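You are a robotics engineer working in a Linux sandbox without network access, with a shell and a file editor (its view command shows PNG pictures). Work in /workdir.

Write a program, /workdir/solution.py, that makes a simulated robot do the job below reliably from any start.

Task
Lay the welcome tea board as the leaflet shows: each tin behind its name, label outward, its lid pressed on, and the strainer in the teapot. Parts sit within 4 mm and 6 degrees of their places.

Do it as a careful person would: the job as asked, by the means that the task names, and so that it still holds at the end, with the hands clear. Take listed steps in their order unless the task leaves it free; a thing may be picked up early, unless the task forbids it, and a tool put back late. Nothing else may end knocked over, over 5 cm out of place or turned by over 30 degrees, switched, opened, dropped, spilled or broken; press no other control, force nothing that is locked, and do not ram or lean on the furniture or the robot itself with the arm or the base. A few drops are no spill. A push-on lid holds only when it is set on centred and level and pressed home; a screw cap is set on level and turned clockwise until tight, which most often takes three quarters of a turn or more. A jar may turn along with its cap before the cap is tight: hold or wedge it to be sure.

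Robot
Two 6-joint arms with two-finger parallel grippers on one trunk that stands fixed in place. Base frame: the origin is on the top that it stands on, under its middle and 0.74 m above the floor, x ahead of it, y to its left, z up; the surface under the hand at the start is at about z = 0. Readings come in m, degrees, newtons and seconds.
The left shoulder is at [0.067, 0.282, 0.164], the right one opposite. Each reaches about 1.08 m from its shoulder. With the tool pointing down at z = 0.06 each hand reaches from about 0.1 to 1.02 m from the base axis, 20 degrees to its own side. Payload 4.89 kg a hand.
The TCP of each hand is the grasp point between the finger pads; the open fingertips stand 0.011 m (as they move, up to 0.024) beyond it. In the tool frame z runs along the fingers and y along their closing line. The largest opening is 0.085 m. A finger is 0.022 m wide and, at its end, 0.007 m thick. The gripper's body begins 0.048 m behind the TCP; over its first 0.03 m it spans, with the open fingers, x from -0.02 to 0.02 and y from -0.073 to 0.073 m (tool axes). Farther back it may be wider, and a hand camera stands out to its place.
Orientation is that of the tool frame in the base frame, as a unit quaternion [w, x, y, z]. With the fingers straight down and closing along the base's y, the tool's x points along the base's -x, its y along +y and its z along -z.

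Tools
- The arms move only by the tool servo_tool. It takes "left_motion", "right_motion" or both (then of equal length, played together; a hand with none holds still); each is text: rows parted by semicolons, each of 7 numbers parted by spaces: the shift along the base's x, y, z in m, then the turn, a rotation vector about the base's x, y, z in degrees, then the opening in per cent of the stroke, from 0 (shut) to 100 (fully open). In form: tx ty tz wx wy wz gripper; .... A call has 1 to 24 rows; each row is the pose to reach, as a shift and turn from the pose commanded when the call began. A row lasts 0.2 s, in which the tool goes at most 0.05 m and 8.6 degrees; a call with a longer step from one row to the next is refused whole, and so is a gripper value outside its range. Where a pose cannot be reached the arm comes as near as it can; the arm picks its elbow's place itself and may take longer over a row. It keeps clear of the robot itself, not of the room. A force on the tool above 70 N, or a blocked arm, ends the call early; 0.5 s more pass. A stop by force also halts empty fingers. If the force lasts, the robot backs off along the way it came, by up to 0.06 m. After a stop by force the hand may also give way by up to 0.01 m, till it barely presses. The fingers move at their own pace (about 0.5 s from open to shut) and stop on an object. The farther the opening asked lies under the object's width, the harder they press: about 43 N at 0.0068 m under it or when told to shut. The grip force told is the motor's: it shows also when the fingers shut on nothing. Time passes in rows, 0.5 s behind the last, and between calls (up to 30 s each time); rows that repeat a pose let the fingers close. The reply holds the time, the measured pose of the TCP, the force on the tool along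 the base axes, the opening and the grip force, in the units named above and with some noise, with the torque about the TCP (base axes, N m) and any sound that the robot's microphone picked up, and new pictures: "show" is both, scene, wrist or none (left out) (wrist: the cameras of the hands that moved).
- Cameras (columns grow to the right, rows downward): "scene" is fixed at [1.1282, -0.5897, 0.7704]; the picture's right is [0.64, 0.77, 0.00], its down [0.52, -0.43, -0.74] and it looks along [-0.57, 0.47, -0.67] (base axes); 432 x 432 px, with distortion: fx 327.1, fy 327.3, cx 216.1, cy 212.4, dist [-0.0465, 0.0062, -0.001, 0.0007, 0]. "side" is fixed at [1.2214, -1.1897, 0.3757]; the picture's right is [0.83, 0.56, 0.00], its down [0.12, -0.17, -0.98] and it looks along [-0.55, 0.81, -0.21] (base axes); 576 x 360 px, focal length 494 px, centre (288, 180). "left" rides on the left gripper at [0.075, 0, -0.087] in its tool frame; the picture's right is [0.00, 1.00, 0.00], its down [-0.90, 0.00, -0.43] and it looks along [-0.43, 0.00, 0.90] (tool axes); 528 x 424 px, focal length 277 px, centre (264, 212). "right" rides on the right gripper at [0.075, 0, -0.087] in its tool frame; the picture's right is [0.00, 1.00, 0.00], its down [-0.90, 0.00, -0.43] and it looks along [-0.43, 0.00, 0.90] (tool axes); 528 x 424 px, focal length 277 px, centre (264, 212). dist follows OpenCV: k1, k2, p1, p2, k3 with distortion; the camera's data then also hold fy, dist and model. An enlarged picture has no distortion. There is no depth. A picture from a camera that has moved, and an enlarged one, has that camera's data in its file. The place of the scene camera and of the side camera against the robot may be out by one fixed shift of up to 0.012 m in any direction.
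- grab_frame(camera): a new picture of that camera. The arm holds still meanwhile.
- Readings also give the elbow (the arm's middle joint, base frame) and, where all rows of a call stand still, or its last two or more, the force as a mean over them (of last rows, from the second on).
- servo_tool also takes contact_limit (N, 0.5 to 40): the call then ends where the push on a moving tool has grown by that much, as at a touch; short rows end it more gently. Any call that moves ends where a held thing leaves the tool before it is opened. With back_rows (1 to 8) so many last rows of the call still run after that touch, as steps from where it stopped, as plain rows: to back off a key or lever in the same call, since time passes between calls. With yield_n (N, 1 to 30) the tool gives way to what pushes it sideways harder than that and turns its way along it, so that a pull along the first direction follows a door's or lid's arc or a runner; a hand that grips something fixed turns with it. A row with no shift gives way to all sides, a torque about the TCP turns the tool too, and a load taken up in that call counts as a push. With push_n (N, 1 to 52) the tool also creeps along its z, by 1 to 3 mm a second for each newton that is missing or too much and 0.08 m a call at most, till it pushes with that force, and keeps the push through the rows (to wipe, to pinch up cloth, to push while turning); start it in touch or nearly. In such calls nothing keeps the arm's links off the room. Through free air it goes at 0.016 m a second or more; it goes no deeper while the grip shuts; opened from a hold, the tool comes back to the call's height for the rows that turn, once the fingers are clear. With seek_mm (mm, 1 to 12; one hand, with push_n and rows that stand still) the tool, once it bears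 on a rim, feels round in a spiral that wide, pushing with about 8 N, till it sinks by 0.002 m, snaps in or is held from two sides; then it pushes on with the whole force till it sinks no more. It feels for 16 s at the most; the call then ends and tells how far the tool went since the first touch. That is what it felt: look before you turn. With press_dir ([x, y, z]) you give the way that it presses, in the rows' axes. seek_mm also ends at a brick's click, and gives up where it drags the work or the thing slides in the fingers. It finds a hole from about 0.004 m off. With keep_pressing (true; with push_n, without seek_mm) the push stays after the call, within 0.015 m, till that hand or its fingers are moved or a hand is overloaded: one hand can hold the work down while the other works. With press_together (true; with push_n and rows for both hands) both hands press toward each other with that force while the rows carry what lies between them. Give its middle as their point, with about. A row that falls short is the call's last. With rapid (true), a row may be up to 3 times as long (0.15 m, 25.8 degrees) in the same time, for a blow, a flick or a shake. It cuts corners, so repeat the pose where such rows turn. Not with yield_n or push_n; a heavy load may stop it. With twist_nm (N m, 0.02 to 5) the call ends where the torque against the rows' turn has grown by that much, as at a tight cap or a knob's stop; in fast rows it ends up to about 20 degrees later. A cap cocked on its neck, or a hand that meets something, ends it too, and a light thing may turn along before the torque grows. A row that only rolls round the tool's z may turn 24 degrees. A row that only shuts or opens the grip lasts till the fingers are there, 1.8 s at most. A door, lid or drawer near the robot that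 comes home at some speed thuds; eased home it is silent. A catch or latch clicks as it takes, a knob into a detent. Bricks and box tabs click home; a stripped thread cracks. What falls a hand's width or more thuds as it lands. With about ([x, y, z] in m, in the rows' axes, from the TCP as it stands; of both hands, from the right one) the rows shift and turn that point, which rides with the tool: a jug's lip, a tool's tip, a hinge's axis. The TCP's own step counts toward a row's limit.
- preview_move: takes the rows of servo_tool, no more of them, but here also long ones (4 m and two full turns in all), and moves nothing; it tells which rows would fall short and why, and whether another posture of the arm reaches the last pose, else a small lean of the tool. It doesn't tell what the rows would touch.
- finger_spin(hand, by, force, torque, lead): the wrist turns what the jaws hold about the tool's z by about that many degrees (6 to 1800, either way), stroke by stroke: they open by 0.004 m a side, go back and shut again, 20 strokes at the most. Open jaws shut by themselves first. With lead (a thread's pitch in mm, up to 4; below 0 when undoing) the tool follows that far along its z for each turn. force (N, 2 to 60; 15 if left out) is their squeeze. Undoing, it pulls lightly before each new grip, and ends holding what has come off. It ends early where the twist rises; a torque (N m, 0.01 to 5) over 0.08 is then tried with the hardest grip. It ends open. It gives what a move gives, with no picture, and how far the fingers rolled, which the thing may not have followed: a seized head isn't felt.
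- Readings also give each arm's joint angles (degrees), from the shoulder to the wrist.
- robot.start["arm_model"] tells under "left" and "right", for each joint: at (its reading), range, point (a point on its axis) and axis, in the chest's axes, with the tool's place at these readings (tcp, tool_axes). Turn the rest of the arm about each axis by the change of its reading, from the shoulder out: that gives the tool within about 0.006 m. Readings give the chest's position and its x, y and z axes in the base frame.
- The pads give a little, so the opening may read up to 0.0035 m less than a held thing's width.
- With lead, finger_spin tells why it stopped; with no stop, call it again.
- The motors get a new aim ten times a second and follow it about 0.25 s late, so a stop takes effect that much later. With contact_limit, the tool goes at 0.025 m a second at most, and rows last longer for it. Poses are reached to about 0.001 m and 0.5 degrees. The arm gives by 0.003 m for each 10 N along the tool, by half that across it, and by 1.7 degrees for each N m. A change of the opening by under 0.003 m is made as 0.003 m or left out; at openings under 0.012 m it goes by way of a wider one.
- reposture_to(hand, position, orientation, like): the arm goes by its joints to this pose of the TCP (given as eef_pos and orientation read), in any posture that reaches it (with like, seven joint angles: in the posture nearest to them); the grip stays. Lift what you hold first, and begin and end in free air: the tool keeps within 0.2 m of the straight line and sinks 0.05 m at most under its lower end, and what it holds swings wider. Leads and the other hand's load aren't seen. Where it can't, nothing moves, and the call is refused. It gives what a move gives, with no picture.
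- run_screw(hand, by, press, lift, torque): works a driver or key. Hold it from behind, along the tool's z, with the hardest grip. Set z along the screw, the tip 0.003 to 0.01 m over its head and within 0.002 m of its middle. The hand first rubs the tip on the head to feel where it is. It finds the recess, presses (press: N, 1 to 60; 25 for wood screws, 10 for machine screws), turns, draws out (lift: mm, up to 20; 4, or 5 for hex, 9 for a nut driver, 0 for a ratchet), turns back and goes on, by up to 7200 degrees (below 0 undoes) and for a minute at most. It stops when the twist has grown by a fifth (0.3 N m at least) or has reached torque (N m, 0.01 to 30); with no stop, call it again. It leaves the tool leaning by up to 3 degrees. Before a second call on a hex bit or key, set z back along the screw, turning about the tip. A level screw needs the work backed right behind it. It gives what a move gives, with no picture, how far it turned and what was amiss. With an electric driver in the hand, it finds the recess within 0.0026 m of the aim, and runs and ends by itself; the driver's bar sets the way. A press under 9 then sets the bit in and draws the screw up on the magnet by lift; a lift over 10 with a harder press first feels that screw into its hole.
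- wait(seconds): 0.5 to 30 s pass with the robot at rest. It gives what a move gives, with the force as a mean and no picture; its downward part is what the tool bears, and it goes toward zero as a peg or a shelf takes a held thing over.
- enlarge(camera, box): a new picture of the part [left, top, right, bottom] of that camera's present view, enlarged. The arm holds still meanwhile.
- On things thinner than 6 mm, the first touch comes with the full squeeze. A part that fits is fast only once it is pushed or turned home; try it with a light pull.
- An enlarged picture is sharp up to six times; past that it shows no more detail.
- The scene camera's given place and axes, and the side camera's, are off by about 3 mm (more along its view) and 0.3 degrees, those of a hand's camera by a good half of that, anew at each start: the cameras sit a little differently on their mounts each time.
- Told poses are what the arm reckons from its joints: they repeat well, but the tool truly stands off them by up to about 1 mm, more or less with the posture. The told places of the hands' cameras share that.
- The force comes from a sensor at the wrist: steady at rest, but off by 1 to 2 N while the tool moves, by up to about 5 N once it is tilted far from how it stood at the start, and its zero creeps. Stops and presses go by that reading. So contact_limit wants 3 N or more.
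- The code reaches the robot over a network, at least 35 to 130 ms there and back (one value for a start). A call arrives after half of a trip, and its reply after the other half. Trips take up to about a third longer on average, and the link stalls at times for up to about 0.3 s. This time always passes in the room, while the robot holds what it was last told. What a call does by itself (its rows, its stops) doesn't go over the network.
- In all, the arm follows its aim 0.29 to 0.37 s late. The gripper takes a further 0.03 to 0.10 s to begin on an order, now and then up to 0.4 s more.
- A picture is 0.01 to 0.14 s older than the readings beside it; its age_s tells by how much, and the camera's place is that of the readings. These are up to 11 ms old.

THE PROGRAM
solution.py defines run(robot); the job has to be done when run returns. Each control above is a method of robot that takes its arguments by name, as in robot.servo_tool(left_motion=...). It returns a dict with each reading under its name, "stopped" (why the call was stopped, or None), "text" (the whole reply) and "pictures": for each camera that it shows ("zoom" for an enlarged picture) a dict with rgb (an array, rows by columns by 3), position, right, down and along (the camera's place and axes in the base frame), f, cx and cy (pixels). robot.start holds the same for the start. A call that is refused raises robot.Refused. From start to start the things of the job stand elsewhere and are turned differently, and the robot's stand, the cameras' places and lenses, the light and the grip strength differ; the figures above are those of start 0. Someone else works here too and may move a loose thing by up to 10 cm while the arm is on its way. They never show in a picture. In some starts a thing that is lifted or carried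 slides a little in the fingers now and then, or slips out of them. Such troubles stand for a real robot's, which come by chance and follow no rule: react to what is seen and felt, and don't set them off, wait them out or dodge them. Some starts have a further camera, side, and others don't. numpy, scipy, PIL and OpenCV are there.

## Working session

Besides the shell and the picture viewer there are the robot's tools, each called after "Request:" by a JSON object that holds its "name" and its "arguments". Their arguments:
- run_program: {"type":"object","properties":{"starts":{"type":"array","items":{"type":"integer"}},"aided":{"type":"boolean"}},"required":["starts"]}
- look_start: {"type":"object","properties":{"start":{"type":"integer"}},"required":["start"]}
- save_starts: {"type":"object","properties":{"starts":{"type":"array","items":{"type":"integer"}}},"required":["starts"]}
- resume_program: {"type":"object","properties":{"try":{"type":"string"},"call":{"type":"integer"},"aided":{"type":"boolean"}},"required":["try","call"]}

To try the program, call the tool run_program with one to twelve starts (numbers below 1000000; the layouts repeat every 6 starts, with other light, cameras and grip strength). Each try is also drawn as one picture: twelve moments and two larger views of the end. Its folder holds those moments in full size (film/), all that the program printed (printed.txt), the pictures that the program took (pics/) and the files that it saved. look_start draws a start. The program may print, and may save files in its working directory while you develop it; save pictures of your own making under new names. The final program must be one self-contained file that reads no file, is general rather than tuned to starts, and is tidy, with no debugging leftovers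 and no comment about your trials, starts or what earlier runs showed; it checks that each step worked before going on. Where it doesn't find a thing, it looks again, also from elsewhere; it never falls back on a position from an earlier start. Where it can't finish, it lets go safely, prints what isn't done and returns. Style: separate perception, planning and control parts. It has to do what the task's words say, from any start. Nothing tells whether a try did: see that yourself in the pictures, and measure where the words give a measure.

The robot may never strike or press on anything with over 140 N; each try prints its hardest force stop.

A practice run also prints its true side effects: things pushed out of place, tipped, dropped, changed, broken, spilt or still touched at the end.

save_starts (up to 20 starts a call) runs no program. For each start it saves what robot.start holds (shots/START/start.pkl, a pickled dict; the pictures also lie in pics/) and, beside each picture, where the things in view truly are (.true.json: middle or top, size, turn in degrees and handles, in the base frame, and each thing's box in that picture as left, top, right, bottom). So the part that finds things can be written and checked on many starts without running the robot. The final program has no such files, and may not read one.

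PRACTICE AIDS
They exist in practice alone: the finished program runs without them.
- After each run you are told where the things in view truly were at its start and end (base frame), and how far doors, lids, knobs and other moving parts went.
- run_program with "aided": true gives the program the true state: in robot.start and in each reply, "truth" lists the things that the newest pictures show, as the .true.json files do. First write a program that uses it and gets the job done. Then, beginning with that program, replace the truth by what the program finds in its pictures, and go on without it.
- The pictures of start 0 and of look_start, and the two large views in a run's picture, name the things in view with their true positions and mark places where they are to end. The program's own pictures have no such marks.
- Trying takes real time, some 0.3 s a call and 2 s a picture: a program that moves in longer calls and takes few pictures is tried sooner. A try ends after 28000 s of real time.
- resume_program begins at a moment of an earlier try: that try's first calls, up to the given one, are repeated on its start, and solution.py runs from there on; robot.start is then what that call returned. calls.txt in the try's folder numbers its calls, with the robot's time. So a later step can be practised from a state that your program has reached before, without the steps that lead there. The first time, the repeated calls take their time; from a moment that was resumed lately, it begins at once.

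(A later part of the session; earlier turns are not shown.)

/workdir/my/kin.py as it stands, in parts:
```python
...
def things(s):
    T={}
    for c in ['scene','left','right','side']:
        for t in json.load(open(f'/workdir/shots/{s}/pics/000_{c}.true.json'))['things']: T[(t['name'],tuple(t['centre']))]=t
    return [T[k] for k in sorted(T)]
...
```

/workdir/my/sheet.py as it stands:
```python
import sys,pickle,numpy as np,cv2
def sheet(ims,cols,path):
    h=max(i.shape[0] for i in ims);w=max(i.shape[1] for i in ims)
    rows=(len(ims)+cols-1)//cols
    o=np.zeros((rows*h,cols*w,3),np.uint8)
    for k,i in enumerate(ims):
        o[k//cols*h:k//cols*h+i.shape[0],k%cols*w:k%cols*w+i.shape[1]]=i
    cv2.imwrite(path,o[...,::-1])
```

```bash
cd /workdir/my; cat src/c_perception.py src/d_planning.py
```

```text
# ======================================================================================
# Perception: shapes are matched to the edges in the hand cameras' pictures
# ======================================================================================

# Hue range, saturation range.
PAINTS = {'red': ((-25, 18), (0.45, 1)), 'gold': ((22, 60), (0.5, 1)), 'wood': ((15, 55), (0.35, 1)),
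          'green': ((80, 160), (0.3, 1)), 'teal': ((125, 200), (0.2, 1)),
          'blue': ((180, 245), (0.3, 1)), 'pale': ((-180, 180), (0, 0.42))}


class View:
    """One picture of a hand's camera, with the camera's place and the edges in it."""

    def __init__(self, picture, tool, gap, mount):
        axes = np.array([picture['right'], picture['down'], picture['along']], float).T
        told = Pose(np.array(picture['position']) * 1000, Rotation.from_matrix(axes).as_matrix())
        self.camera, self.tool = told @ mount, tool
        self.focal = picture['f']
        self.centre = np.array([picture['cx'], picture['cy']]) - 0.5
        self.tone = cv2.GaussianBlur(picture['rgb'].astype(np.float32), (0, 0), 0.9)
        self.size = np.array(self.tone.shape[1::-1])
        self.unmasked = self._outside_hand(gap)
        self.hsv = cv2.cvtColor(self.tone / 255, cv2.COLOR_RGB2HSV)
        self._thin_edges()
        self.blurred = {}

    def _outside_hand(self, gap):
        mask = np.zeros(self.tone.shape[:2], np.uint8)
        mask[3:-3, 3:-3] = 1
        for block in finger_blocks(gap) + HAND_BODY[:1]:
            corners = self.project(self.tool(block.skin(1000)))
            cv2.fillConvexPoly(mask, cv2.convexHull(np.round(corners).astype(np.int32)), 0)
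        return cv2.erode(mask, np.ones((3, 3)))

    def _thin_edges(self):
        """Edges one pixel wide, as vectors of their strength along twice their direction."""
        gx, gy = (cv2.Sobel(self.tone, -1, i, 1 - i, scale=1 / 8) for i in (1, 0))
        xx, yy, xy = (gx * gx).mean(2), (gy * gy).mean(2), (gx * gy).mean(2)
        doubled = np.arctan2(2 * xy, xx - yy)
        slope = np.sqrt(np.hypot(xx - yy, 2 * xy))
        self.brightness = cv2.blur(self.tone.mean(2), (7, 7)) + 12
        self.grain = 2.5 * float(np.percentile(slope, 30)) + 0.1
        v, u = np.indices(slope.shape, np.float32)
        du, dv = np.cos(doubled / 2), np.sin(doubled / 2)
        crest = np.all([slope >= cv2.remap(slope, u + s * du, v + s * dv, cv2.INTER_LINEAR)
                        for s in (-1, 1)], 0)
        strength = self.strength(slope, self.brightness) * crest * self.unmasked
        self.edges = np.dstack([strength * np.cos(doubled), strength * np.sin(doubled)])

    def strength(self, slope, brightness):
        contrast = np.maximum(slope - self.grain, 0) / brightness
        return contrast / (contrast + 0.025)

    def edge_field(self, blur):
        if blur not in self.blurred:
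            self.blurred[blur] = cv2.GaussianBlur(self.edges, (0, 0), blur) * (2.5 * blur)
        return self.blurred[blur]

    def project(self, points):
        q = self.camera.local(points)
        return self.centre + self.focal * q[..., :2] / np.maximum(q[..., 2:], 5)

    def sample(self, image, pixels):
        u, v = (np.clip(pixels[..., i] + 0.5, 0, self.size[i] - 1).astype(int) for i in (0, 1))
        return image[v, u]

    def shows(self, points, blocks=()):
        """Which points lie in the picture and are hidden neither by the hand nor by a block."""
        seen = self.sample(self.unmasked, self.project(points)) > 0
        if len(blocks) and seen.any():
            depths = np.r_[1:30:4, 30:200:10][:, None]
            rays = points[seen, None] + unit(self.camera.p - points[seen])[:, None] * depths
            seen[seen] = distance_to(blocks, rays).min(1) > 0.5
        return seen

    def normals(self, points, tangents):
        along = unit(self.project(points + 0.1 * tangents) - self.project(points))
        return np.c_[-along[:, 1], along[:, 0]]

    def leverage(self, points, normals):
        """How far an edge moves across itself, in pixels, for each mm along the camera's axes."""
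        q = self.camera.local(points)
        return np.c_[normals, -(normals * q[:, :2]).sum(1) / q[:, 2]] * self.focal / q[:, 2:]

    def nearest_edges(self, pixels, normals, reach):
        """The offset along each normal to the most telling edge there, and its strength."""
        steps = np.arange(-math.ceil(reach) - 2, math.ceil(reach) + 2.1, 0.5)
        across = np.c_[-normals[:, 1], normals[:, 0]]
        profile = 0
        for aside in (-1.5, 0, 1.5):
            spots = (pixels + aside * across)[:, None] + steps[:, None] * normals[:, None]
            profile += cv2.remap(self.tone, spots.astype(np.float32), None, cv2.INTER_CUBIC) / 3
        slope = np.linalg.norm(profile[:, 2:] - profile[:, :-2], axis=2) / math.sqrt(3)
        before, middle, after, steps = slope[:, :-2], slope[:, 1:-1], slope[:, 2:], steps[2:-2]
        strength = self.strength(middle, self.sample(self.brightness, pixels)[:, None])
        strength *= (middle > before) & (middle >= after) & (np.abs(steps) <= reach)
        best = np.arange(len(pixels)), (strength * np.exp(-(steps / reach) ** 2)).argmax(1)
        bend = np.minimum(before[best] - 2 * middle[best] + after[best], -1e-6)
        fine = np.clip(0.25 * (before[best] - after[best]) / bend, -0.5, 0.5)
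        return steps[best[1]] + fine, strength[best]

    def has_paint(self, points, paint):
        (low, high), (palest, richest) = PAINTS[paint]
        hue, saturation, _ = np.moveaxis(self.sample(self.hsv, self.project(points)), -1, 0)
        return (((hue - low) % 360 <= (high - low) - 1e-3)
                & (saturation >= palest) & (saturation <= richest))


@dataclass
class Match:
    pose: Pose
    support: float = 0.0
    paint: float = 0.0

    def convinces(self, support=0.3):
        return self.support >= support and self.paint >= 0.35


class Matcher:
    """Finds the pose of one shape in some views, allowing for the blocks that may hide it.

    Spans and spreads are six numbers, for the shifts and turns along the axes of a frame.
    """
    PIXEL_STEPS = (1.5, 2.2, 3.3, 5.0, 7.5, 11.0, 16.0, 24.0)

    def __init__(self, shape, views, blocks=()):
        self.shape, self.views, self.blocks = shape, views, blocks

    def outlines(self, pose):
        """For each view, the edge points to be expected in it, in the shape's own frame."""
        found = []
        for view in self.views:
            points, tangents = self.shape.outline(pose.local(view.camera.p))
            seen = view.shows(pose(points), self.blocks)
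            found.append((points[seen], tangents[seen]))
        return found

    def locate(self, guess, spans, frame=None):
        """The best match within the spans around a guess."""
        frame = frame or Pose(guess.p)
        spans = np.array(spans, float)
        outlines = self.outlines(guess)
        if sum(len(points) for points, _ in outlines) < 15:
            return Match(guess)
        matches = [self.refine(guess, frame, delta, spans / 2, outlines)
                   for delta in self.sweep(guess, frame, spans, outlines, keep=3)]
        best = max(matches, key=lambda match: match.support)
        delta = np.r_[frame.local(best.pose(guess.local(frame.p))),
                      turn_vector(frame.R.T @ best.pose.R @ guess.R.T @ frame.R)]
        return self.refine(guess, frame, delta, spans / 2, self.outlines(best.pose))

    def scan(self, centre, spans, keep, seen_from_above=True):
        """Likely poses within wide spans, judged by the edges that show from straight above."""
        outline = self.shape.outline(np.array([0, 0, 1e4]))
        if len(self.shape.profile) and seen_from_above:
            outline = tuple(part[self._on_top_rings(*outline)] for part in outline)
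        frame = Pose(centre.p)
        deltas = self.sweep(centre, frame, np.array(spans, float), [outline] * len(self.views),
                            keep, by_paint=self.shape.paint is not None)
        return [centre.nudged(frame, delta) for delta in deltas]

    def _on_top_rings(self, points, tangents):
        return (np.abs((points * tangents).sum(1)) < 1e-3) & (points[:, 2] > 7) & (tangents[:, 2] == 0)

    def sweep(self, guess, frame, spans, outlines, keep, by_paint=False):
        """Try a grid of poses, then finer grids around the best; gives their offsets."""
        outlines = [tuple(part[::len(part) // 160 + 1] for part in outline) for outline in outlines]
        rates = np.max([np.sqrt((self._jacobian(view, guess, frame, *outline)[0] ** 2).mean(0))
                        for view, outline in zip(self.views, outlines) if len(outline[0])], 0)
        count = sum(len(points) for points, _ in outlines)

        def best_on_grid(centre, spans, keep, budget):
            for pixels in self.PIXEL_STEPS:
                halves = np.round(spans * rates / pixels).astype(int)
                if np.prod(2.0 * halves + 1) * count <= budget:
                    break
            ticks = [c + np.linspace(-s, s, 2 * n + 1) * (n > 0) for c, s, n in zip(centre, spans, halves)]
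            scores = self._score_grid(guess, frame, ticks, outlines, 0.55 * pixels, by_paint)
            peaks = np.argwhere(scores == maximum_filter(scores, 3))
            peaks = peaks[np.argsort(-scores[tuple(peaks.T)])[:keep]]
            deltas = [np.array([tick[i] for tick, i in zip(ticks, peak)]) for peak in peaks]
            if pixels <= self.PIXEL_STEPS[1]:
                return deltas
            finer = np.minimum(spans, pixels / (rates + 1e-9))
            return [best_on_grid(delta, finer, 1, budget)[0] for delta in deltas]

        return best_on_grid(np.zeros(6), spans, keep, 1.2e7 if spans[:2].max() > 60 else 2e6)

    def _score_grid(self, guess, frame, ticks, outlines, blur, by_paint):
        shifts = np.stack(np.meshgrid(*ticks[:3], indexing='ij'), -1).reshape(-1, 3) @ frame.R.T
        scores = []
        for angles in itertools.product(*ticks[3:]):
            pose = guess.nudged(frame, (0, 0, 0, *angles))
            weight = np.ones(len(shifts))
            if by_paint:
                weight = np.minimum(self._paint_share(pose(self.shape.patch) + shifts[:, None]), 0.6)
            alive = weight > 0.2
            total, seen = np.zeros(len(shifts)), np.full(len(shifts), 0.0)
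            for view, (points, tangents) in zip(self.views, outlines):
                normal = view.normals(pose(points), tangents @ pose.R.T)
                pixels = view.project(pose(points) + shifts[alive, None])
                edges = view.sample(view.edge_field(blur), pixels)
                agreement = (edges[..., 0] * (normal[:, 0] ** 2 - normal[:, 1] ** 2)
                             + edges[..., 1] * 2 * normal[:, 0] * normal[:, 1])
                total[alive] += np.clip(agreement, -0.5, 1).sum(1)
                seen[alive] += 0.2 * len(points) + 0.8 * view.sample(view.unmasked, pixels).sum(1)
            scores.append(weight * total / (seen + 1))
        return np.array(scores).T.reshape([len(tick) for tick in ticks])

    def _paint_share(self, points, blocks=()):
        painted = seen = 0
        for view in self.views:
            shown = view.shows(points, blocks)
            painted = painted + (shown & view.has_paint(points, self.shape.paint)).sum(-1)
            seen = seen + shown.sum(-1)
        return painted / np.maximum(seen, 3)

    def _jacobian(self, view, pose, frame, points, tangents):
        """Edge movement for each unit of the pose's offsets, and of the camera's own."""
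        points = pose(points)
        normals = view.normals(points, tangents @ pose.R.T)
        in_camera = view.leverage(points, normals)
        in_frame = in_camera @ view.camera.R.T @ frame.R
        return (np.c_[in_frame, np.radians(np.cross(frame.local(points), in_frame))],
                -np.c_[in_camera, np.radians(np.cross(view.camera.local(points), in_camera))], normals)

    def _edge_misfits(self, pose, frame, outlines, reach):
        rows = []
        for view, (points, tangents) in zip(self.views, outlines):
            if len(points):
                by_pose, by_camera, normals = self._jacobian(view, pose, frame, points, tangents)
                misfit, strength = view.nearest_edges(view.project(pose(points)), normals, reach)
                rows.append(np.c_[by_pose, by_camera, misfit, strength])
        rows = np.vstack(rows or [np.zeros((1, 14))])
        return rows[:, :12], rows[:, 12], rows[:, 13]

    @staticmethod
    def _robust_step(jacobian, misfit, strength, reach, so_far, spreads):
        prior = 1 / (np.asarray(spreads) + 1e-4) ** 2
        step = np.zeros(len(so_far))
        for _ in range(5):
            weight = 2 * strength / (1 + ((misfit - jacobian @ step) / (0.4 * reach)) ** 2) ** 2
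            step = np.linalg.solve(jacobian.T @ (jacobian * weight[:, None]) + np.diag(prior),
                                   jacobian.T @ (weight * misfit) - prior * so_far)
        return step

    def refine(self, guess, frame, delta, spreads, outlines):
        """Least squares on the nearest edges, starting from an offset to the guess."""
        for reach in (3.5, 2.5, 2.0, 1.5):
            jacobian, misfit, strength = self._edge_misfits(guess.nudged(frame, delta), frame,
                                                            outlines, reach)
            delta = delta + self._robust_step(jacobian[:, :6], misfit, strength, reach, delta, spreads)
        pose = guess.nudged(frame, delta)
        return Match(pose, self.support(pose, outlines), self.paint(pose))

    def support(self, pose, outlines):
        """The share of the expected edges that the views show, weighted by their strength."""
        agreements = [np.zeros(5)]
        for view, (points, tangents) in zip(self.views, outlines):
            normal = view.normals(pose(points), tangents @ pose.R.T)
            edges = view.sample(view.edge_field(1.2), view.project(pose(points)))
            agreements.append(edges[:, 0] * (normal[:, 0] ** 2 - normal[:, 1] ** 2)
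                              + edges[:, 1] * 2 * normal[:, 0] * normal[:, 1])
        return float(np.clip(np.concatenate(agreements), -0.5, 1).mean())

    def paint(self, pose):
        if self.shape.paint is None:
            return 1.0
        return float(self._paint_share(pose(self.shape.patch), self.blocks))

    def calibrate(self, pose):
        """Fit the pose of a thing that lies level together with the error of the camera's mount."""
        frame, delta = Pose(pose.p), np.zeros(12)
        told = [view.camera for view in self.views]
        spreads = (5, 5, 0, 0, 0, 2) + (2, 2, 2, 0.2, 0.2, 0.2)
        for reach in (9, 7, 5, 4, 3, 2.5, 2, 1.5, 1.5):
            now = pose.nudged(frame, delta[:6])
            delta += self._robust_step(*self._edge_misfits(now, frame, self.outlines(now), reach),
                                       reach, delta, spreads)
            correction = Pose(delta[6:9], turn(*delta[9:]))
            for view, camera in zip(self.views, told):
                view.camera = camera @ correction
        pose = pose.nudged(frame, delta[:6])
        return Match(pose, self.support(pose, self.outlines(pose)), self.paint(pose)), correction


# ======================================================================================
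# Planning: poses and paths that keep the hand and the arm's links clear
# ======================================================================================

class Trouble(Exception):
    """A step did not work."""


def arm_spheres(side, tool):
    """Spheres (x, y, z, radius) along the arm's links with the elbow up; None beyond its reach."""
    mirror = np.array([1.0, -SIDES[side], 1.0])
    along = tool.R[:, 2] * mirror
    base, wrist = np.array([60.0, -420.0, 164.0]), tool.p * mirror - 242 * along
    dx, dy, _ = wrist - base
    if math.hypot(dx, dy) < 180:
        return None
    swing = math.atan2(dy, dx) - math.asin(134 / math.hypot(dx, dy))
    ahead, inward, up = turn(z=math.degrees(swing)).T
    knuckle = wrist - 100 * unit(np.cross(along, inward))
    out, rise = (knuckle - base) @ ahead, (knuckle - base) @ up
    span = math.hypot(out, rise)
    if not 170 < span < 800:
        return None
    lean = math.atan2(out, rise) - math.acos((425 ** 2 + span ** 2 - 392 ** 2) / (850 * span))
    elbow = base + 425 * (ahead * math.sin(lean) + up * math.cos(lean))
    links = [(base + 38 * inward, base + 158 * inward, 60), (base + 138 * inward, elbow + 138 * inward, 52),
             (elbow + 27 * inward, elbow + 147 * inward, 55), (elbow + 7 * inward, knuckle - 127 * inward, 40),
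             (knuckle - 147 * inward, knuckle, 40), (knuckle, wrist, 42), (wrist, wrist + 100 * along, 42)]
    spheres = []
    for a, b, radius in links:
        centres = np.linspace(a, b, math.ceil(math.dist(a, b) / 25) + 1) * mirror
        spheres.append(np.c_[centres, np.full(len(centres), radius)])
    return np.vstack(spheres)


def arm_room(side, tool, blocks):
    spheres = arm_spheres(side, tool)
    if spheres is None:
        return -100.0
    return float((distance_to(blocks, spheres[:, :3]) - spheres[:, 3]).min())


@functools.lru_cache(maxsize=None)
def hand_points(gap):
    return np.vstack([block.skin(10) for block in finger_blocks(gap)]
                     + [block.skin(22) for block in HAND_BODY])


def hand_room(tool, points, blocks):
    near = [block for block in blocks if block.distance(tool.p) < 220]
    return float(min(distance_to(near, tool(points)).min(), 100))


def shortfall(room, wanted):
    """A cost that grows as the room falls below what is wanted, and steeply on contact."""
    return 20 * max(0.0, 1 - room / wanted) ** 2 + 20 * max(0.0, 1 - room)


def between(a, b, share):
    """A pose on the way from a to b. The wrist cannot spin freely, so yaw never wraps."""
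    lean_a, lean_b = turn(z=-a.yaw) @ a.R, turn(z=-b.yaw) @ b.R
    lean = turn(*(share * turn_vector(lean_b @ lean_a.T))) @ lean_a
    return Pose(a.p + share * (b.p - a.p), turn(z=a.yaw + share * (b.yaw - a.yaw)) @ lean)


def poses_along(waypoints, step, angle):
    """Poses from the first waypoint (left out) to the last, at most a step and an angle apart."""
    poses = []
    for a, b in zip(waypoints, waypoints[1:]):
        distance, rotation = a.offset_to(b)
        count = math.ceil(max(distance / step, (abs(b.yaw - a.yaw) + 0.01) / angle,
                              math.hypot(rotation, 0.3 * (b.yaw - a.yaw)) / angle))
        poses += [between(a, b, (i + 1) / count) for i in range(count)]
    return poses


def passing_height(start, end, points, blocks):
    """The lowest height of the TCP at which the hand and its load pass over everything."""
    path = [start] + poses_along([start, end], 25, 12)
    swept = np.vstack([pose.at_height(0)(points) for pose in path])
    height = max(TRAY_RIM, BOARD_TOP) + 12 - swept[:, 2].min()
    for block in blocks:
        upright = block.pose.tilt < 1
        if upright and block.half[2] < 200:
            flat = np.c_[swept[:, :2], np.full(len(swept), block.pose.p[2])]
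            over = block.distance(flat) < 14
            if over.any():
                height = max(height, block.pose.p[2] + block.half[2] + 12 - swept[over, 2].min())
    leaning = [block for block in blocks if block.pose.tilt >= 1]
    while distance_to(leaning, swept + (0, 0, height)).min() < 6 and height < 400:
        height += 15
    return height


def grasp_pose(kind, pose, yaw, pitch):
    """The tool's pose with the pads centred on a standing part."""
    tips = kind.tips + 7 * abs(math.sin(math.radians(pitch)))
    contact = min(kind.shape.height - tips, 30) / 2
    R = attitude(yaw, pitch)
    behind_tips = contact / math.cos(math.radians(pitch))
    return Pose(pose((0, 0, tips + contact)) - R[:, 2] * (fingertip(kind.width) - behind_tips), R)


def plan_transfer(side, part, blocks, fixed):
    """The hand's pose to take a part, and the part's yaw on its support.

    blocks are what the hand must avoid, and fixed what the arm's links must avoid.
    """
    kind, pose, goal = part.kind, part.pose, part.goal
    points = hand_points(kind.opening)

    def cost(at, yaw, pitch):
        tool = grasp_pose(kind, at, yaw, pitch)
        return (shortfall(hand_room(tool, points, blocks), 12) + shortfall(arm_room(side, tool, fixed), 25)
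                + (abs(yaw) / 110) ** 4 + 500 * (abs(yaw) > 140))

    best = (math.inf, None, None)
    for pitch in (0, 6, -6, 12, -12, 18, -18, 24, -24):
        lean = 0.35 * abs(pitch) + 0.1 * (pitch < 0)
        if lean >= best[0]:
            break
        if kind.holds:
            pairs = [(wrap(pose.yaw + hold), wrap(goal.yaw + hold)) for hold in kind.holds]
        else:
            pairs = list(itertools.product(goal.yaw + np.arange(-120, 121, 15), repeat=2))
        take = {yaw: cost(pose, yaw, pitch) for yaw in {pair[0] for pair in pairs}}
        give = {yaw: cost(goal, yaw, pitch) for yaw in {pair[1] for pair in pairs}}
        for a, b in pairs:
            total = lean + take[a] + give[b] + abs(a - b) / 150
            if total < best[0]:
                best = (total, grasp_pose(kind, pose, a, pitch), wrap(pose.yaw + b - a - goal.yaw))
    if best[0] > 120:
        raise Trouble(f'no room to move the {kind.name}')
    return best[1:]


def viewing_pose(side, eye, target, yaw, fixed):
    """The tool's pose that shows target above the fingers, from eye or as near to it as fits."""
    def from_place(place):
        ahead = turn(z=yaw)[:, 0] @ (place - target)
        R = attitude(yaw, 9 + math.degrees(math.atan2(ahead, place[2] - target[2])))
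        return Pose(place - R @ CAMERA_IN_TOOL.p, R)

    roomy = np.array([420, SIDES[side] * 200, eye[2]])
    shares = np.linspace(0, 1, 11)
    poses = [from_place(eye + share * (roomy - eye)) for share in shares]
    costs = [shortfall(arm_room(side, pose, fixed), 18) for pose in poses] + 12 * shares
    return poses[np.argmin(costs)]


def resting_pose(side, fixed):
    """A pose high on the arm's own side, as far out as its links have room."""
    poses = [Pose((x, SIDES[side] * y, 330), attitude(0))
             for x in (450, 500, 550) for y in range(160, 341, 30)]
    return min(poses, key=lambda pose: shortfall(arm_room(side, pose, fixed), 25) - abs(pose.p[1]) / 40)


def plan_leaflet_push(side, start, leaflet, distance, blocks):
    """Waypoints for shut fingers to push the leaflet by its edge on this side toward the other."""
    outward = SIDES[side] * leaflet.R[:, 1]
    edge = (leaflet @ CARD)((0, SIDES[side] * CARD_HALF_WIDTH, 0.47 * CARD_HEIGHT))
    points = hand_points(0.0)
    behind_tips = points[points[:, 2] < -15]

    def card(shift):
        return Thing(LEAFLET, leaflet.shifted(-shift * outward)).blocks()

    def plan(lean, inward, yaw):
        R = leaflet.R @ turn(x=SIDES[side] * inward) @ turn(y=lean) @ attitude(yaw)
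        thickness = 14 if yaw == 0 else 11
        touching = Pose(edge - R[:, 2] * (fingertip(0) - 16) + thickness * outward, R)
        beside, pushed = touching.shifted(18 * outward), touching.shifted(-distance * outward)
        free = pushed.shifted(15 * outward)
        way_in = [start, beside.shifted(-110 * R[:, 2]), beside]
        way_out = [free, free.shifted(-110 * R[:, 2])]
        stages = [(pose, card(0)) for pose in poses_along(way_in, 60, 20)]
        stages += [(between(touching, pushed, share), card(share * distance)) for share in (0, 0.5, 1)]
        stages += [(pose, card(distance)) for pose in way_out]
        room = min(min(arm_room(side, pose, there + blocks), hand_room(pose, behind_tips, there + blocks))
                   for pose, there in stages)
        return min(room, 15) - 0.1 * inward - 0.01 * abs(yaw), way_in[1:], pushed, way_out

    merit, *path = max((plan(*choice) for choice in itertools.product(
        (25, 35, 45, 55), (0, 10, 20, 30), (-90, 0, 90))), key=lambda result: result[0])
    if merit < -5:
        raise Trouble('no room to push the leaflet')
    return path
```

```bash
cd /workdir/my; cat src/e_control.py src/f_job.py dbg.py lib.py kin.py
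```

```text
# ======================================================================================
# Control: one arm's moves, grip and camera
# ======================================================================================

class Slipped(Trouble):
    """The part has left the fingers."""


class Link:
    """The robot and its latest readings, shared by both arms."""

    def __init__(self, robot):
        self.robot, self.readings = robot, dict(robot.start)

    def call(self, control, **arguments):
        try:
            reply = getattr(self.robot, control)(**arguments)
        except self.robot.Refused as refusal:
            raise Trouble(f'{control} was refused: {refusal}') from refusal
        self.readings.update(reply)
        return reply


class Arm:
    """Moves in straight lines, feels for contact and takes pictures."""
    ROWS_PER_CALL = 20

    def __init__(self, link, side):
        self.link, self.side = link, side
        self.opening = FULL_GAP
        self.mount = Pose()
        self.load = None
        self.hold = None

    def _reading(self, name):
        return np.array(self.link.readings[f'{self.side}_{name}'], float)

    @property
    def pose(self):
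        rotation = Rotation.from_quat(np.roll(self._reading('orientation'), -1))
        return Pose(self._reading('eef_pos') * 1000, rotation.as_matrix())

    @property
    def gap(self):
        return float(self._reading('finger_gap')) * 1000

    @property
    def force(self):
        return self._reading('ft_force')

    def outline(self):
        """Points on the hand and on what it holds, in the tool frame."""
        if self.load is None:
            return hand_points(round(self.opening))
        return np.vstack([hand_points(round(self.gap))]
                         + [self.hold(block.skin(12)) for block in self.load.shape.bulk])

    def _play(self, poses, **options):
        """Run through the poses, one row each; gives why the robot stopped early, if it did."""
        for first in range(0, len(poses), self.ROWS_PER_CALL):
            start = self.pose
            rows = [(*(pose.p - start.p) / 1000, *turn_vector(pose.R @ start.R.T),
                     100 * self.opening / FULL_GAP) for pose in poses[first:first + self.ROWS_PER_CALL]]
            text = '; '.join(' '.join(f'{value:.5f}' for value in row) for row in rows)
            stopped = self.link.call('servo_tool', **{f'{self.side}_motion': text}, **options)['stopped']
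            if self.load and self.gap < 0.5 * self.load.kind.width:
                raise Slipped(f'the {self.load.kind.name} slipped out of the fingers')
            if stopped:
                return stopped
        return None

    def move(self, *waypoints, step=30):
        """Go through free air, pausing at each waypoint so that no corner is cut."""
        poses = []
        for a, b in zip((self.pose,) + waypoints, waypoints):
            if max(a.offset_to(b)) > 0.3 or b is waypoints[-1]:
                poses += poses_along([a, b], step, 7) + [b]
        stopped = self._play(poses)
        distance, angle = self.pose.offset_to(waypoints[-1])
        if stopped or distance > 15 or angle > 5:
            raise Trouble(f'the {self.side} arm did not arrive: {stopped or "no way there"}')

    def settle(self, pose):
        """Take out what is left of the error to a pose."""
        for _ in range(2):
            distance, angle = self.pose.offset_to(pose)
            if distance > 0.5 or angle > 0.4:
                self.move(pose)

    def feel(self, target, limit, gentle=0.0):
        """Go to target, the last gentle mm slowly; True if something pushed back on the way."""
        start = self.pose
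        distance = start.offset_to(target)[0]
        slow_from = between(start, target, max(0.0, 1 - gentle / (distance + 1e-9)))
        poses = poses_along([start, slow_from], 40, 4) if distance > gentle else []
        poses += poses_along([slow_from, target], max(1.6, gentle / 14), 4) if gentle else []
        return bool(self._play(poses + [target], contact_limit=limit))

    def set_opening(self, opening):
        self.opening = min(opening, FULL_GAP)
        self._play([self.pose] * 3)

    def let_go(self, opening):
        self.load = None
        self.set_opening(opening)

    def look(self, points=None):
        """A view from the hand's camera, enlarged to just hold the points if some are given."""
        if points is not None:
            q = (self.pose @ CAMERA_IN_TOOL).local(points)
            pixels = CAMERA_SIZE / 2 + CAMERA_FOCAL * q[:, :2] / np.maximum(q[:, 2:], 20)
            low, high = (np.clip(corner, 0, CAMERA_SIZE) for corner in (pixels.min(0), pixels.max(0)))
            half = np.clip(((high - low) / CAMERA_SIZE).max(), 0.25, 1) * CAMERA_SIZE / 2
            middle = np.clip((low + high) / 2, half, CAMERA_SIZE - half)
        if points is None or half[0] > 0.47 * CAMERA_SIZE[0]:
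            picture = self.link.call('grab_frame', camera=self.side)['pictures'][self.side]
        else:
            frame = [int(round(value)) for value in (*(middle - half), *(middle + half))]
            picture = self.link.call('enlarge', camera=self.side, box=frame)['pictures']['zoom']
        return View(picture, self.pose, self.gap, self.mount)


# ======================================================================================
# The job
# ======================================================================================

def square_around(centre, half_x, half_y):
    return centre + np.array([(i * half_x, j * half_y, 0) for i in (-1, 1) for j in (-1, 1)])


class Job:
    def __init__(self, robot):
        link = Link(robot)
        self.arms = {side: Arm(link, side) for side in SIDES}
        self.board, self.leaflet, self.holder = Thing(BOARD), Thing(LEAFLET), Thing(SPOON_HOLDER)
        self.leaflet_home = None
        self.parts = []
        self.busy = None

    def fixed(self):
        return WALLS + self.leaflet.blocks()

    def blocks(self, *but):
        things = [self.board, self.holder, self.leaflet] + self.parts
        return [block for thing in things if thing not in but for block in thing.blocks()]

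    def use(self, side):
        for other in self.arms.values():
            if other.side != side and self.busy != side:
                other.move(resting_pose(other.side, self.fixed()))
        self.busy = side
        return self.arms[side]

    def find_leaflet(self, arm):
        R = attitude(0, 40)
        arm.move(Pose(np.array([400, SIDES[arm.side] * 80, 520]) - R @ CAMERA_IN_TOOL.p, R))
        view = arm.look()
        matcher = Matcher(LEAFLET, [view])
        match = max((matcher.locate(guess, (6, 6, 0, 0, 0, 2))
                     for guess in matcher.scan(Pose((280, 0, 0)), (90, 200, 0, 0, 0, 20), 4)),
                    key=lambda match: match.support)
        self.leaflet.seat = match.pose
        return view

    def push_leaflet(self, y):
        shift = (y - self.leaflet.pose.p[1]) / self.leaflet.pose.R[1, 1]
        arm = self.arms['right' if shift > 0 else 'left']
        other = self.arms['left' if shift > 0 else 'right']
        there = Thing(LEAFLET, self.leaflet.pose @ Pose((0, shift, 0))).blocks()
        other.move(resting_pose(other.side, self.fixed() + there))
        self.busy = arm.side
        unknown = [box((330, 750), (-600, 500), (0, 150))]
        start = Pose((470, SIDES[arm.side] * 140, 350), attitude(0, 20))
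        way_in, pushed, way_out = plan_leaflet_push(arm.side, start, self.leaflet.pose, abs(shift), WALLS + unknown)
        arm.opening = 0.0
        arm.move(start, way_in[0])
        arm.feel(way_in[1], 6)
        arm.feel(pushed, 15)
        arm.opening = 0.0
        arm.move(*way_out, start)
        arm.opening = FULL_GAP
        self.find_leaflet(arm)


def run(robot):
    job = Job(robot)
    arm = job.arms['right']
    job.find_leaflet(arm)
    home = job.leaflet.pose
    job.push_leaflet(-3)
    for side in ('right', 'left'):
        arm = job.use(side)
        c = np.array([460., -80, 22])
        arm.move(viewing_pose(side, c + (0, 0, 480), c, 0, job.fixed()))
        arm.look(square_around(c, 190, 270))
        for yaw in (90, -90):
            arm.move(viewing_pose(side, c + (0, 0, 290), c, yaw, job.fixed()))
            arm.look()
        c = np.array([500., 295 if side == 'left' else -440, 6])
        for offset in ((0, -40 * SIDES[side], 480), (140, -80 * SIDES[side], 400)):
            arm.move(viewing_pose(side, c + offset, c, 0, job.fixed()))
            arm.look(square_around(c, 190, 230))
        arm.move(Pose((500, SIDES[side] * 230, 330), attitude(-90 * SIDES[side], 45)))
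        arm.look()
        arm.move(Pose((500, SIDES[side] * 230, 330), attitude(0)))
    job.push_leaflet(home.p[1])
    job.arms[job.busy].move(resting_pose(job.busy, job.fixed()))


# ---------------------------------------------------------------- development only
import pickle as _pk, time as _tm, traceback as _tb
_D={'calls':0,'views':[],'fits':[],'truth':[]};_log=open('dbg.txt','w')
def _say(*a): print(_D['calls'],*a,file=_log,flush=True)
def _f(p): return f"({p.p[0]:.1f},{p.p[1]:.1f},{p.p[2]:.1f}|{p.yaw:.1f},t{p.tilt:.1f})"
def _pp(p): return None if p is None else (p.p,p.R)
def _name(sh):
    for k,v in list(globals().items())+[('TIN_'+k,v) for k,v in TINS.items()]:
        if v is sh and k.split('_')[0].isupper(): return k
_call=Link.call
def _c(self,control,**a):
    _D['calls']+=1
    try: r=_call(self,control,**a)
    except Exception as e: _say('REFUSED',e);raise
    if r.get('truth'): _D['truth'].append((_D['calls'],r['truth']))
    odd=[l for l in r.get('text','').split('\n') if any(w in l for w in('leant','sound','heard','click','thud','short','blocked'))]
    if r.get('stopped') or odd: _say('  *',(r.get('stopped') or '')[:70],'|',' / '.join(odd)[:230])
    if control=='servo_tool' and len(a)>1:
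        h='left' if 'left_motion' in a else 'right'
        _say('   feel',{k:v for k,v in a.items() if 'motion' not in k},'z %.1f'%(r[h+'_eef_pos'][2]*1e3),'F',np.round(r[h+'_ft_force'],1),'gap %.1f'%(r[h+'_finger_gap']*1e3))
    return r
Link.call=_c
_vi=View.__init__
def _v(self,picture,tool,gap,mount):
    _vi(self,picture,tool,gap,mount);self.id=_D['calls'];_D['views'].append(dict(id=self.id,tool=_pp(tool),gap=gap,mount=_pp(mount)))
View.__init__=_v
_loc=Matcher.locate
def _l(self,guess,spans,frame=None):
    m=_loc(self,guess,spans,frame);n=_name(self.shape);fr=frame or Pose(guess.p)
    _D['fits'].append(dict(shape=n,views=[v.id for v in self.views],guess=_pp(guess),spans=spans,frame=_pp(frame),blocks=[(_pp(b.pose),b.half,b.corner) for b in self.blocks],pose=_pp(m.pose),support=m.support,paint=m.paint))
    d=np.r_[fr.local(m.pose(guess.local(fr.p))),turn_vector(fr.R.T@m.pose.R@guess.R.T@fr.R)]
    _say('  fit',n,_f(m.pose),'d',' '.join(f'{x:.1f}' for x in d),f's{m.support:.2f} p{m.paint:.2f}')
    return m
Matcher.locate=_l
def _trace(name):
    f=getattr(Job,name)
    def g(self,*a,**k):
        _say(name,*[x.kind.name if hasattr(x,'kind') else x.side if isinstance(x,Arm) else '' for x in a])
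        try: return f(self,*a,**k)
        except Trouble as e: _say('TROUBLE in',name,e);raise
    setattr(Job,name,g)
for _n in ('push_leaflet','survey','pick_up','set_down','inspect','lay','recover','find_again','finish','stand_up','find_board'):
    if hasattr(Job,_n): _trace(_n)
_ti=Trouble.__init__
def _t(self,*a): _ti(self,*a);_say('RAISE',*a)
Trouble.__init__=_t
_run=run
def run(robot):
    t=_tm.process_time()
    try: _run(robot)
    except BaseException: _say(_tb.format_exc());raise
    finally: _say('END cpu %.0f'%(_tm.process_time()-t));_pk.dump(_D,open('dbg.pkl','wb'))
import glob,json,pickle,sys,time
sys.path.insert(0,'/workdir/my')
from sheet import sheet
for f in sorted(glob.glob('/workdir/my/src/[a-f]_*.py')): exec(compile(open(f).read(),f,'exec'))
np.set_printoptions(precision=2,suppress=True,linewidth=170)
def old_view(e,mount=None):
    return View(e['pic'],Pose(e['pose'][0]*1e3,e['pose'][1]),e['gap']*1e3,mount or Pose())
def paint_view(v,items=(),k=1,gamma=.6):
    im=(255*(np.clip(v.tone,0,255)/255)**gamma).astype('u1');im[(v.unmasked==0)&(cv2.dilate(v.unmasked,np.ones((3,3)))>0)]=(255,0,255)
    im=cv2.resize(im,None,fx=k,fy=k,interpolation=cv2.INTER_CUBIC)
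    for it in items:
        sh,pose=it[:2];P,_=Matcher(sh,[v],it[2] if len(it)>2 else ()).outlines(pose)[0]
        for u,w in v.project(pose(P)): cv2.circle(im,(int(((u+.5)*k-.5)*16),int(((w+.5)*k-.5)*16)),12,(0,255,255),-1,cv2.LINE_AA,4)
    return im
def fmt(p): return f"({p.p[0]:.1f},{p.p[1]:.1f},{p.p[2]:.1f}|{p.yaw:.1f},t{p.tilt:.1f})"
import os
def P_(t): return None if t is None else Pose(*t)
def shape_named(n): return TINS[n[4:]] if n[4:] in TINS else globals()[n]
class Run:
    def __init__(s,d):
        s.d=d if os.path.isdir(d) else sorted(glob.glob(f'/workdir/runs/{d}*'))[-1];s.D=pickle.load(open(s.d+'/dbg.pkl','rb'));s.V={v['id']:v for v in s.D['views']};s.ids=list(s.V)
    def pic(s,i):
        f=sorted([f for f in glob.glob(f'{s.d}/pics/*.png') if '/000_' not in f],key=lambda f:int(os.path.basename(f).split('_')[0]))[s.ids.index(i)];p=json.load(open(f[:-3]+'json'));p['rgb']=cv2.imread(f)[...,::-1].copy();return p
    def view(s,i,mount=None):
        v=s.V[i];w=View(s.pic(i),P_(v['tool']),v['gap'],mount or P_(v['mount']));w.id=i;return w
    def matcher(s,f): return Matcher(shape_named(f['shape']),[s.view(i) for i in f['views']],[Block(P_(b[0]),b[1],b[2]) for b in f['blocks']])
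    def show(s,ids,cols=4,out='/workdir/my/z.png',k=1,fits=True):
        ims=[]
        for i in ids:
            im=paint_view(s.view(i),[(shape_named(f['shape']),P_(f['pose']),[Block(P_(b[0]),b[1],b[2]) for b in f['blocks']]) for f in s.D['fits'] if i in f['views'] and fits],k)
            cv2.putText(im,f'{os.path.basename(s.d)} {i}',(4,16),0,.5,(255,255,0),1);ims.append(im)
        if out: sheet(ims,cols,out)
        return ims
import numpy as np,json
from scipy.spatial.transform import Rotation as Rot
def ik(h,tcp,z):
    s=1 if h=='right' else -1
    m=np.array([1,s,1.]);tcp=np.array(tcp)*m;z=np.array(z)*m
    B=np.array([0.06,-0.42,0.164]);W=tcp-0.242*z;d=W-B
    phi=np.arctan2(d[1],d[0])-np.arcsin(0.134/np.hypot(d[0],d[1]))
    e=np.array([np.cos(phi),np.sin(phi),0]);l=np.array([-np.sin(phi),np.cos(phi),0]);k=np.array([0,0,1.])
    a5=np.cross(z,l);a5/=np.linalg.norm(a5);P=W-0.1*a5-B
    rho,hh=P@e,P[2];D=np.hypot(rho,hh)
    th=np.arctan2(rho,hh)-np.arccos((0.425**2+D*D-0.392**2)/(2*0.425*D))
    up=e*np.sin(th)+k*np.cos(th)
    S=B+0.138*l;E=S+0.425*up
    w1=B+rho*e+hh*k+0.007*l
    return dict(phi=np.degrees(phi),th=np.degrees(th),S=S*m,E=E*m,E2=(E-0.131*l)*m,w1=w1*m,w2=(W-0.1*a5)*m,W=W*m,l=l*m)
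def leafpts(x,y,a):
    a=np.radians(a); u=np.array([-np.sin(a),np.cos(a),0]); n=np.array([np.cos(a),np.sin(a),0])
    up=-n*0.5+np.array([0,0,0.866])
    U,V=np.meshgrid(np.linspace(-.211,.211,85),np.linspace(0,.302,61))
    return np.array([x,y,0.002])+U.reshape(-1,1)*u+V.reshape(-1,1)*up
def segd(P,a,b):
    t=np.clip((P-a)@(b-a)/((b-a)@(b-a)),0,1);return np.linalg.norm(P-a-t[:,None]*(b-a),axis=1).min()
LEAF=[(0.300,-0.076,5.4),(0.2713,-0.129,0.3),(0.288,-0.119,3.8),(0.29,0.017,9.9),(0.2765,0.031,-2.2),(0.29,-0.096,5.2)]
def things(s):
    T={}
    for c in ['scene','left','right','side']:
        for t in json.load(open(f'/workdir/shots/{s}/pics/000_{c}.true.json'))['things']: T[(t['name'],tuple(t['centre']))]=t
    return [T[k] for k in sorted(T)]
if __name__=='__main__':
    P=leafpts(*LEAF[0])
    R=Rot.from_quat([0,0.839,0.001,-0.544]).as_matrix()
    k=ik('right',[0.5067,-0.0796,0.2639],R[:,2]);print(k['phi'],k['th'],'blocked',segd(P,k['S'],k['E']))
    k=ik('right',[0.6383,-0.4067,0.436],[0,0,-1]);print(k['phi'],k['th'],'free',segd(P,k['S'],k['E']))
    k=ik('right',[0.53,-0.44,0.309],[-.43,0,-.9]);print(k['phi'],k['th'],'free',segd(P,k['S'],k['E']))
    for s in range(6):
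        P=leafpts(*LEAF[s]);print('--',s)
        for t in things(s):
            h='left' if t['centre'][1]>0 else 'right'
            k=ik(h,t['centre'][:2]+[t['foot_top_z'][1]],[0,0,-1]);d=segd(P,k['S'],k['E'])
            if d<0.075: print(h,t['name'],t['centre'],round(k['phi']),round(k['th']),round(d,3))
```

```bash
cd /workdir/my; cat t3.py t4.py; ls ../runs ../shots; python3 -c "
from kin import *
for s in range(6):
    print('--',s)
    for t in things(s): print({k:v for k,v in t.items() if k not in ('box',)})
    if s==0: break
"; cat ../runs/011_start13/printed.txt; ls ../runs/011_start13 ../runs/011_start13/*/
```

```text
from lib import *
from scipy.optimize import minimize
r=Run('011')
def calib(ids):
    V=[r.view(i) for i in ids];t=time.time()
    M=Matcher(BOARD,V[:1]);c=M.scan(Pose((470,-50,0)),(130,200,0,0,0,30),3);ms=[M.locate(g,(6,6,0,0,0,2)) for g in c]
    print([(fmt(m.pose),round(m.support,2),round(m.paint,2)) for m in ms],round(time.time()-t,1))
    m,c=Matcher(BOARD,V).calibrate(max(ms,key=lambda m:m.support).pose);print(fmt(m.pose),m.support,c.p,turn_vector(c.R),round(time.time()-t,1));return c
mr=calib([11,13,16]);ml=calib([26,28,31])
def tray(hx,hy,z): return Shape(bulk=[box((-hx,hx),(-hy,hy),(0,z))],edges=[rectangle(0,0,z,hx,hy,10,15)])
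for V,g in (([r.view(i,mr) for i in (18,20,22)],Pose.upright(492,-452,0,-8)),([r.view(i,ml) for i in (33,26,28)],Pose.upright(497,302,0,-7))):
    res=[]
    for hx in range(145,166,3):
        for hy in range(98,114,3):
            m=Matcher(tray(hx,hy,12),V).locate(g,(14,14,0,0,0,2));res.append((round(m.support,2),hx,hy,fmt(m.pose)))
    print(sorted(res)[-4:])
L=pickle.load(open('/workdir/runs/007_start3/e5.pkl','rb'))
M={'right':Pose((-.08,2.67,.59)),'left':Pose((1.6,1.2,-.4))}
def face(v,pose,k):
    Y,Z=np.meshgrid(np.arange(-30,30,.25),np.arange(75,-5,-.25));uv=v.project((pose@Pose(R=turn(z=90*k)))(np.dstack([24+0*Y,Y,Z])))
    return cv2.remap(v.tone,uv.astype('f4'),None,cv2.INTER_LINEAR).astype('u1')
ims=[]
for e in L:
    if e['tag']=='breakfast tea tin':
        v=old_view(e,M['left']);p=Pose.upright(415.6,197.4,6,2.2);d=p.local(v.camera.p);k=round(math.degrees(math.atan2(d[1],d[0]))/90);ims.append(face(v,p,k));print(k,d)
ims.append(face(r.view(33,ml),Pose.upright(385,312,6,-7),0))
cv2.imwrite('z.png',np.hstack(ims)[...,::-1])
from lib import *
from scipy.optimize import least_squares
r=Run('011');mr=Pose((-1.83,.99,-1.74),turn(.05,-.03,0));ml=Pose((.46,.75,-1.97),turn(.04,-.05,-.02))
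def tray(hx,hy,z): return Shape(bulk=[box((-hx,hx),(-hy,hy),(0,z))],edges=[rectangle(0,0,z,hx,hy,10,15)])
def ortho(v,pose,z,hx,hy,k):
    X,Y=np.meshgrid(np.arange(-hx,hx,1/k),np.arange(-hy,hy,1/k),indexing='ij');uv=v.project(pose(np.dstack([X,Y,z+0*X])))
    im=(255*(cv2.remap(v.tone,uv.astype('f4'),None,cv2.INTER_CUBIC).clip(0,255)/255)**.6).astype('u1')
    for x in range(-hx,hx,10):
        for y in range(-hy,hy,10): cv2.circle(im,(int((y+hy)*k),int((x+hx)*k)),1 if x%50 or y%50 else 2,(255,0,255),-1)
    return im
V=[r.view(i,mr) for i in (18,20,22)];g=Pose.upright(494,-451,0,-8.1)
for z in (4,8,12,16,20):
  res=[]
  for hx in np.arange(156,168,1.):
    for hy in np.arange(110,122,1.):
        s=tray(hx,hy,z);M=Matcher(s,V);o=M.outlines(g) if not res else o
        o=M.outlines(g);m=M.refine(g,Pose(g.p),np.zeros(6),np.array((4,4,0,0,0,1.)),o);res.append((round(m.support,2),hx,hy,fmt(m.pose)))
  print(z,sorted(res)[-2:])
cv2.imwrite('z.png',np.hstack([ortho(V[0],g,14,180,130,2),ortho(r.view(33,ml),Pose.upright(496,295,0,-6.8),14,180,130,2)])[...,::-1])
# shape refits
L=pickle.load(open('/workdir/runs/007_start3/e5.pkl','rb'));L9=pickle.load(open('/workdir/runs/009_start3/e7.pkl','rb'))
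MM={'right':Pose((-.08,2.67,.59)),'left':Pose((1.6,1.2,-.4))}
print(sorted({e['tag'] for e in L}))
def climb(make,x,V,g,spread,steps=(1,.5,.25)):
    x=np.array(x,float)
    def f(x):
        M=Matcher(make(*x),V);m=M.refine(g,Pose(g.p),np.zeros(6),np.array(spread,float),M.outlines(g));return m.support,m.pose
    best,g=f(x);print('start',round(best,3),fmt(g))
    for st in steps:
        for rep in range(3):
            ch=0
            for i in range(len(x)):
                for s in (st,-st):
                    y=x.copy();y[i]+=s;v,p=f(y)
                    if v>best+.001: best,x,g,ch=v,y,p,1;break
            if not ch: break
    print(round(best,3),x,fmt(g));return make(*x),g
def views(tag,i9): return [old_view(e,MM[e['hand']]) for e in L if e['tag']==tag]+[old_view(L9[i9],MM[L9[i9]['hand']])]
def pot(r1,z1,r2,z2,r3,z3,rc,zc,ro,ri,zi,top,hx,hz,sx,sz):
    return Shape(bulk=TEAPOT.bulk,profile=[(32,0),(33.7,2),(33.7,14),(43,26),(r1,z1),(r2,z2),(r3,z3),(rc,zc),(rc,top),(ro,top),(ri,zi),(ri,74),(42,48),(30,4)],sharp=(7,8,9,10),
     rods=chain([(0,-44,58+hz),(0,-65+hx,61+hz),(0,-73+hx,57+hz),(0,-76+hx,48),(0,-76+hx,38),(0,-72+hx,31),(0,-64,29.5),(0,-46,29.5)],4.6)+chain([(0,47,39+sz),(0,62+sx,48+sz),(0,70.5+sx,72.5+sz)],5.4))
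V=views('teapot',3);s,p=climb(pot,[46.3,36,46.3,48,41,60,27,74,25.4,23.7,80.3,82,0,0,0,0],V,Pose.upright(515,-446.5,6,2),(3,3,0,0,0,2));ims=[paint_view(v,[(s,p)]) for v in V[1:]]
def blk(hx,hy,h,sy,a,b): return Shape(bulk=SPOON_HOLDER.bulk,solid=[box((-hx,hx),(-hy,hy),(0,h))],edges=box_edges(hx,hy,0,h,5)+[rectangle(0,y,h,a,b,3) for y in(-sy,sy)])
V=views('sugar spoon',13);s,p=climb(blk,[12,49,32,32,3.6,6.7],V,Pose.upright(603,-408.5,6,2),(3,3,0,0,0,2));ims+=[paint_view(v,[(s,p)]) for v in V[-4:]]
sheet(ims,4,'za.png')
../runs:
002_start0
003_start0
004_start1
005_start1
006_start0
006_start2
006_start3
006_start4
006_start5
007_start3
008_start1
009_start3
011_start13

../shots:
0
1
10
11
2
3
4
5
6
7
8
9
-- 0
{'name': 'bamboo tea board', 'centre': [0.494, -0.08, 0.027], 'size': [0.4, 0.25, 0.054], 'yaw': 85.0, 'tilt': 0, 'foot_top_z': [0.0, 0.054]}
{'name': 'breakfast tea tin', 'centre': [0.374, 0.235, 0.041], 'size': [0.048, 0.048, 0.069], 'yaw': 89.0, 'tilt': 0, 'foot_top_z': [0.006, 0.075]}
{'name': 'jasmine tea tin', 'centre': [0.375, 0.313, 0.041], 'size': [0.048, 0.048, 0.069], 'yaw': 89.0, 'tilt': 0, 'foot_top_z': [0.006, 0.075]}
{'name': 'sencha tea tin', 'centre': [0.376, 0.391, 0.041], 'size': [0.048, 0.048, 0.069], 'yaw': 89.0, 'tilt': 0, 'foot_top_z': [0.006, 0.075]}
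{'name': 'small water bottle', 'centre': [0.373, -0.503, 0.076], 'size': [0.05, 0.05, 0.14], 'yaw': 84.0, 'tilt': 0, 'foot_top_z': [0.006, 0.146]}
{'name': 'small water bottle', 'centre': [0.39, -0.348, 0.076], 'size': [0.05, 0.05, 0.14], 'yaw': 84.0, 'tilt': 0, 'foot_top_z': [0.006, 0.146]}
{'name': 'sugar jar', 'centre': [0.459, 0.393, 0.029], 'size': [0.05, 0.05, 0.046], 'yaw': 89.0, 'tilt': 0, 'foot_top_z': [0.006, 0.052]}
{'name': 'sugar jar lid', 'centre': [0.537, 0.348, 0.022], 'size': [0.05, 0.05, 0.031], 'yaw': 89.0, 'tilt': 0, 'foot_top_z': [0.006, 0.037]}
{'name': 'sugar spoon', 'centre': [0.604, -0.446, 0.064], 'size': [0.023, 0.005, 0.112], 'yaw': 84.0, 'tilt': 2, 'foot_top_z': [0.008, 0.12]}
{'name': 'sugar spoon', 'centre': [0.611, -0.382, 0.064], 'size': [0.023, 0.005, 0.112], 'yaw': 84.0, 'tilt': 2, 'foot_top_z': [0.008, 0.12]}
{'name': 'tea cup', 'centre': [0.456, 0.233, 0.032], 'size': [0.055, 0.055, 0.052], 'yaw': 89.0, 'tilt': 0, 'foot_top_z': [0.006, 0.058]}
{'name': 'tea cup', 'centre': [0.457, 0.314, 0.032], 'size': [0.055, 0.055, 0.052], 'yaw': 89.0, 'tilt': 0, 'foot_top_z': [0.006, 0.058]}
{'name': 'tea strainer', 'centre': [0.413, -0.429, 0.032], 'size': [0.058, 0.058, 0.051], 'yaw': 84.0, 'tilt': 0, 'foot_top_z': [0.006, 0.057]}
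{'name': 'teapot', 'centre': [0.517, -0.442, 0.047], 'size': [0.16, 0.092, 0.082], 'yaw': 84.0, 'tilt': 0, 'foot_top_z': [0.006, 0.088]}
{'name': 'teapot lid', 'centre': [0.599, -0.523, 0.022], 'size': [0.056, 0.056, 0.031], 'yaw': 84.0, 'tilt': 0, 'foot_top_z': [0.006, 0.037]}
{'name': 'tin lid', 'centre': [0.605, 0.235, 0.013], 'size': [0.04, 0.04, 0.014], 'yaw': 179.0, 'tilt': 0, 'foot_top_z': [0.006, 0.02]}
Traceback (most recent call last):
  File "solution.py", line 1232, in run
    try: _run(robot)
         ~~~~^^^^^^^
  File "solution.py", line 1174, in run
    arm.move(viewing_pose(side, c + offset, c, 0, job.fixed()))
             ~~~~~~~~~~~~^^^^^^^^^^^^^^^^^^^^^^^^^^^^^^^^^^^^^
  File "solution.py", line 932, in viewing_pose
    raise Trouble('no room to look from there')
<run_path>.Trouble: no room to look from there
../runs/011_start13:
calls.txt
dbg.pkl
dbg.txt
film
film.png
pics
printed.txt
solution.py

../runs/011_start13/film/:
00_0s.png
01_9s.png
02_14s.png
03_20s.png
04_26s.png
05_32s.png
06_45s.png
07_53s.png
08_59s.png
09_68s.png
10_74s.png
11_74s.png

../runs/011_start13/pics/:
000_left.json
000_left.png
000_right.json
000_right.png
000_scene.json
000_scene.png
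000_side.json
000_side.png
002_right.json
002_right.png
013_right.json
013_right.png
015_zoom.json
015_zoom.png
018_right.json
018_right.png
022_right.json
022_right.png
024_zoom.json
024_zoom.png
027_zoom.json
027_zoom.png
029_right.json
029_right.png
035_zoom.json
035_zoom.png
037_left.json
037_left.png
041_left.json
041_left.png
044_zoom.json
044_zoom.png
```

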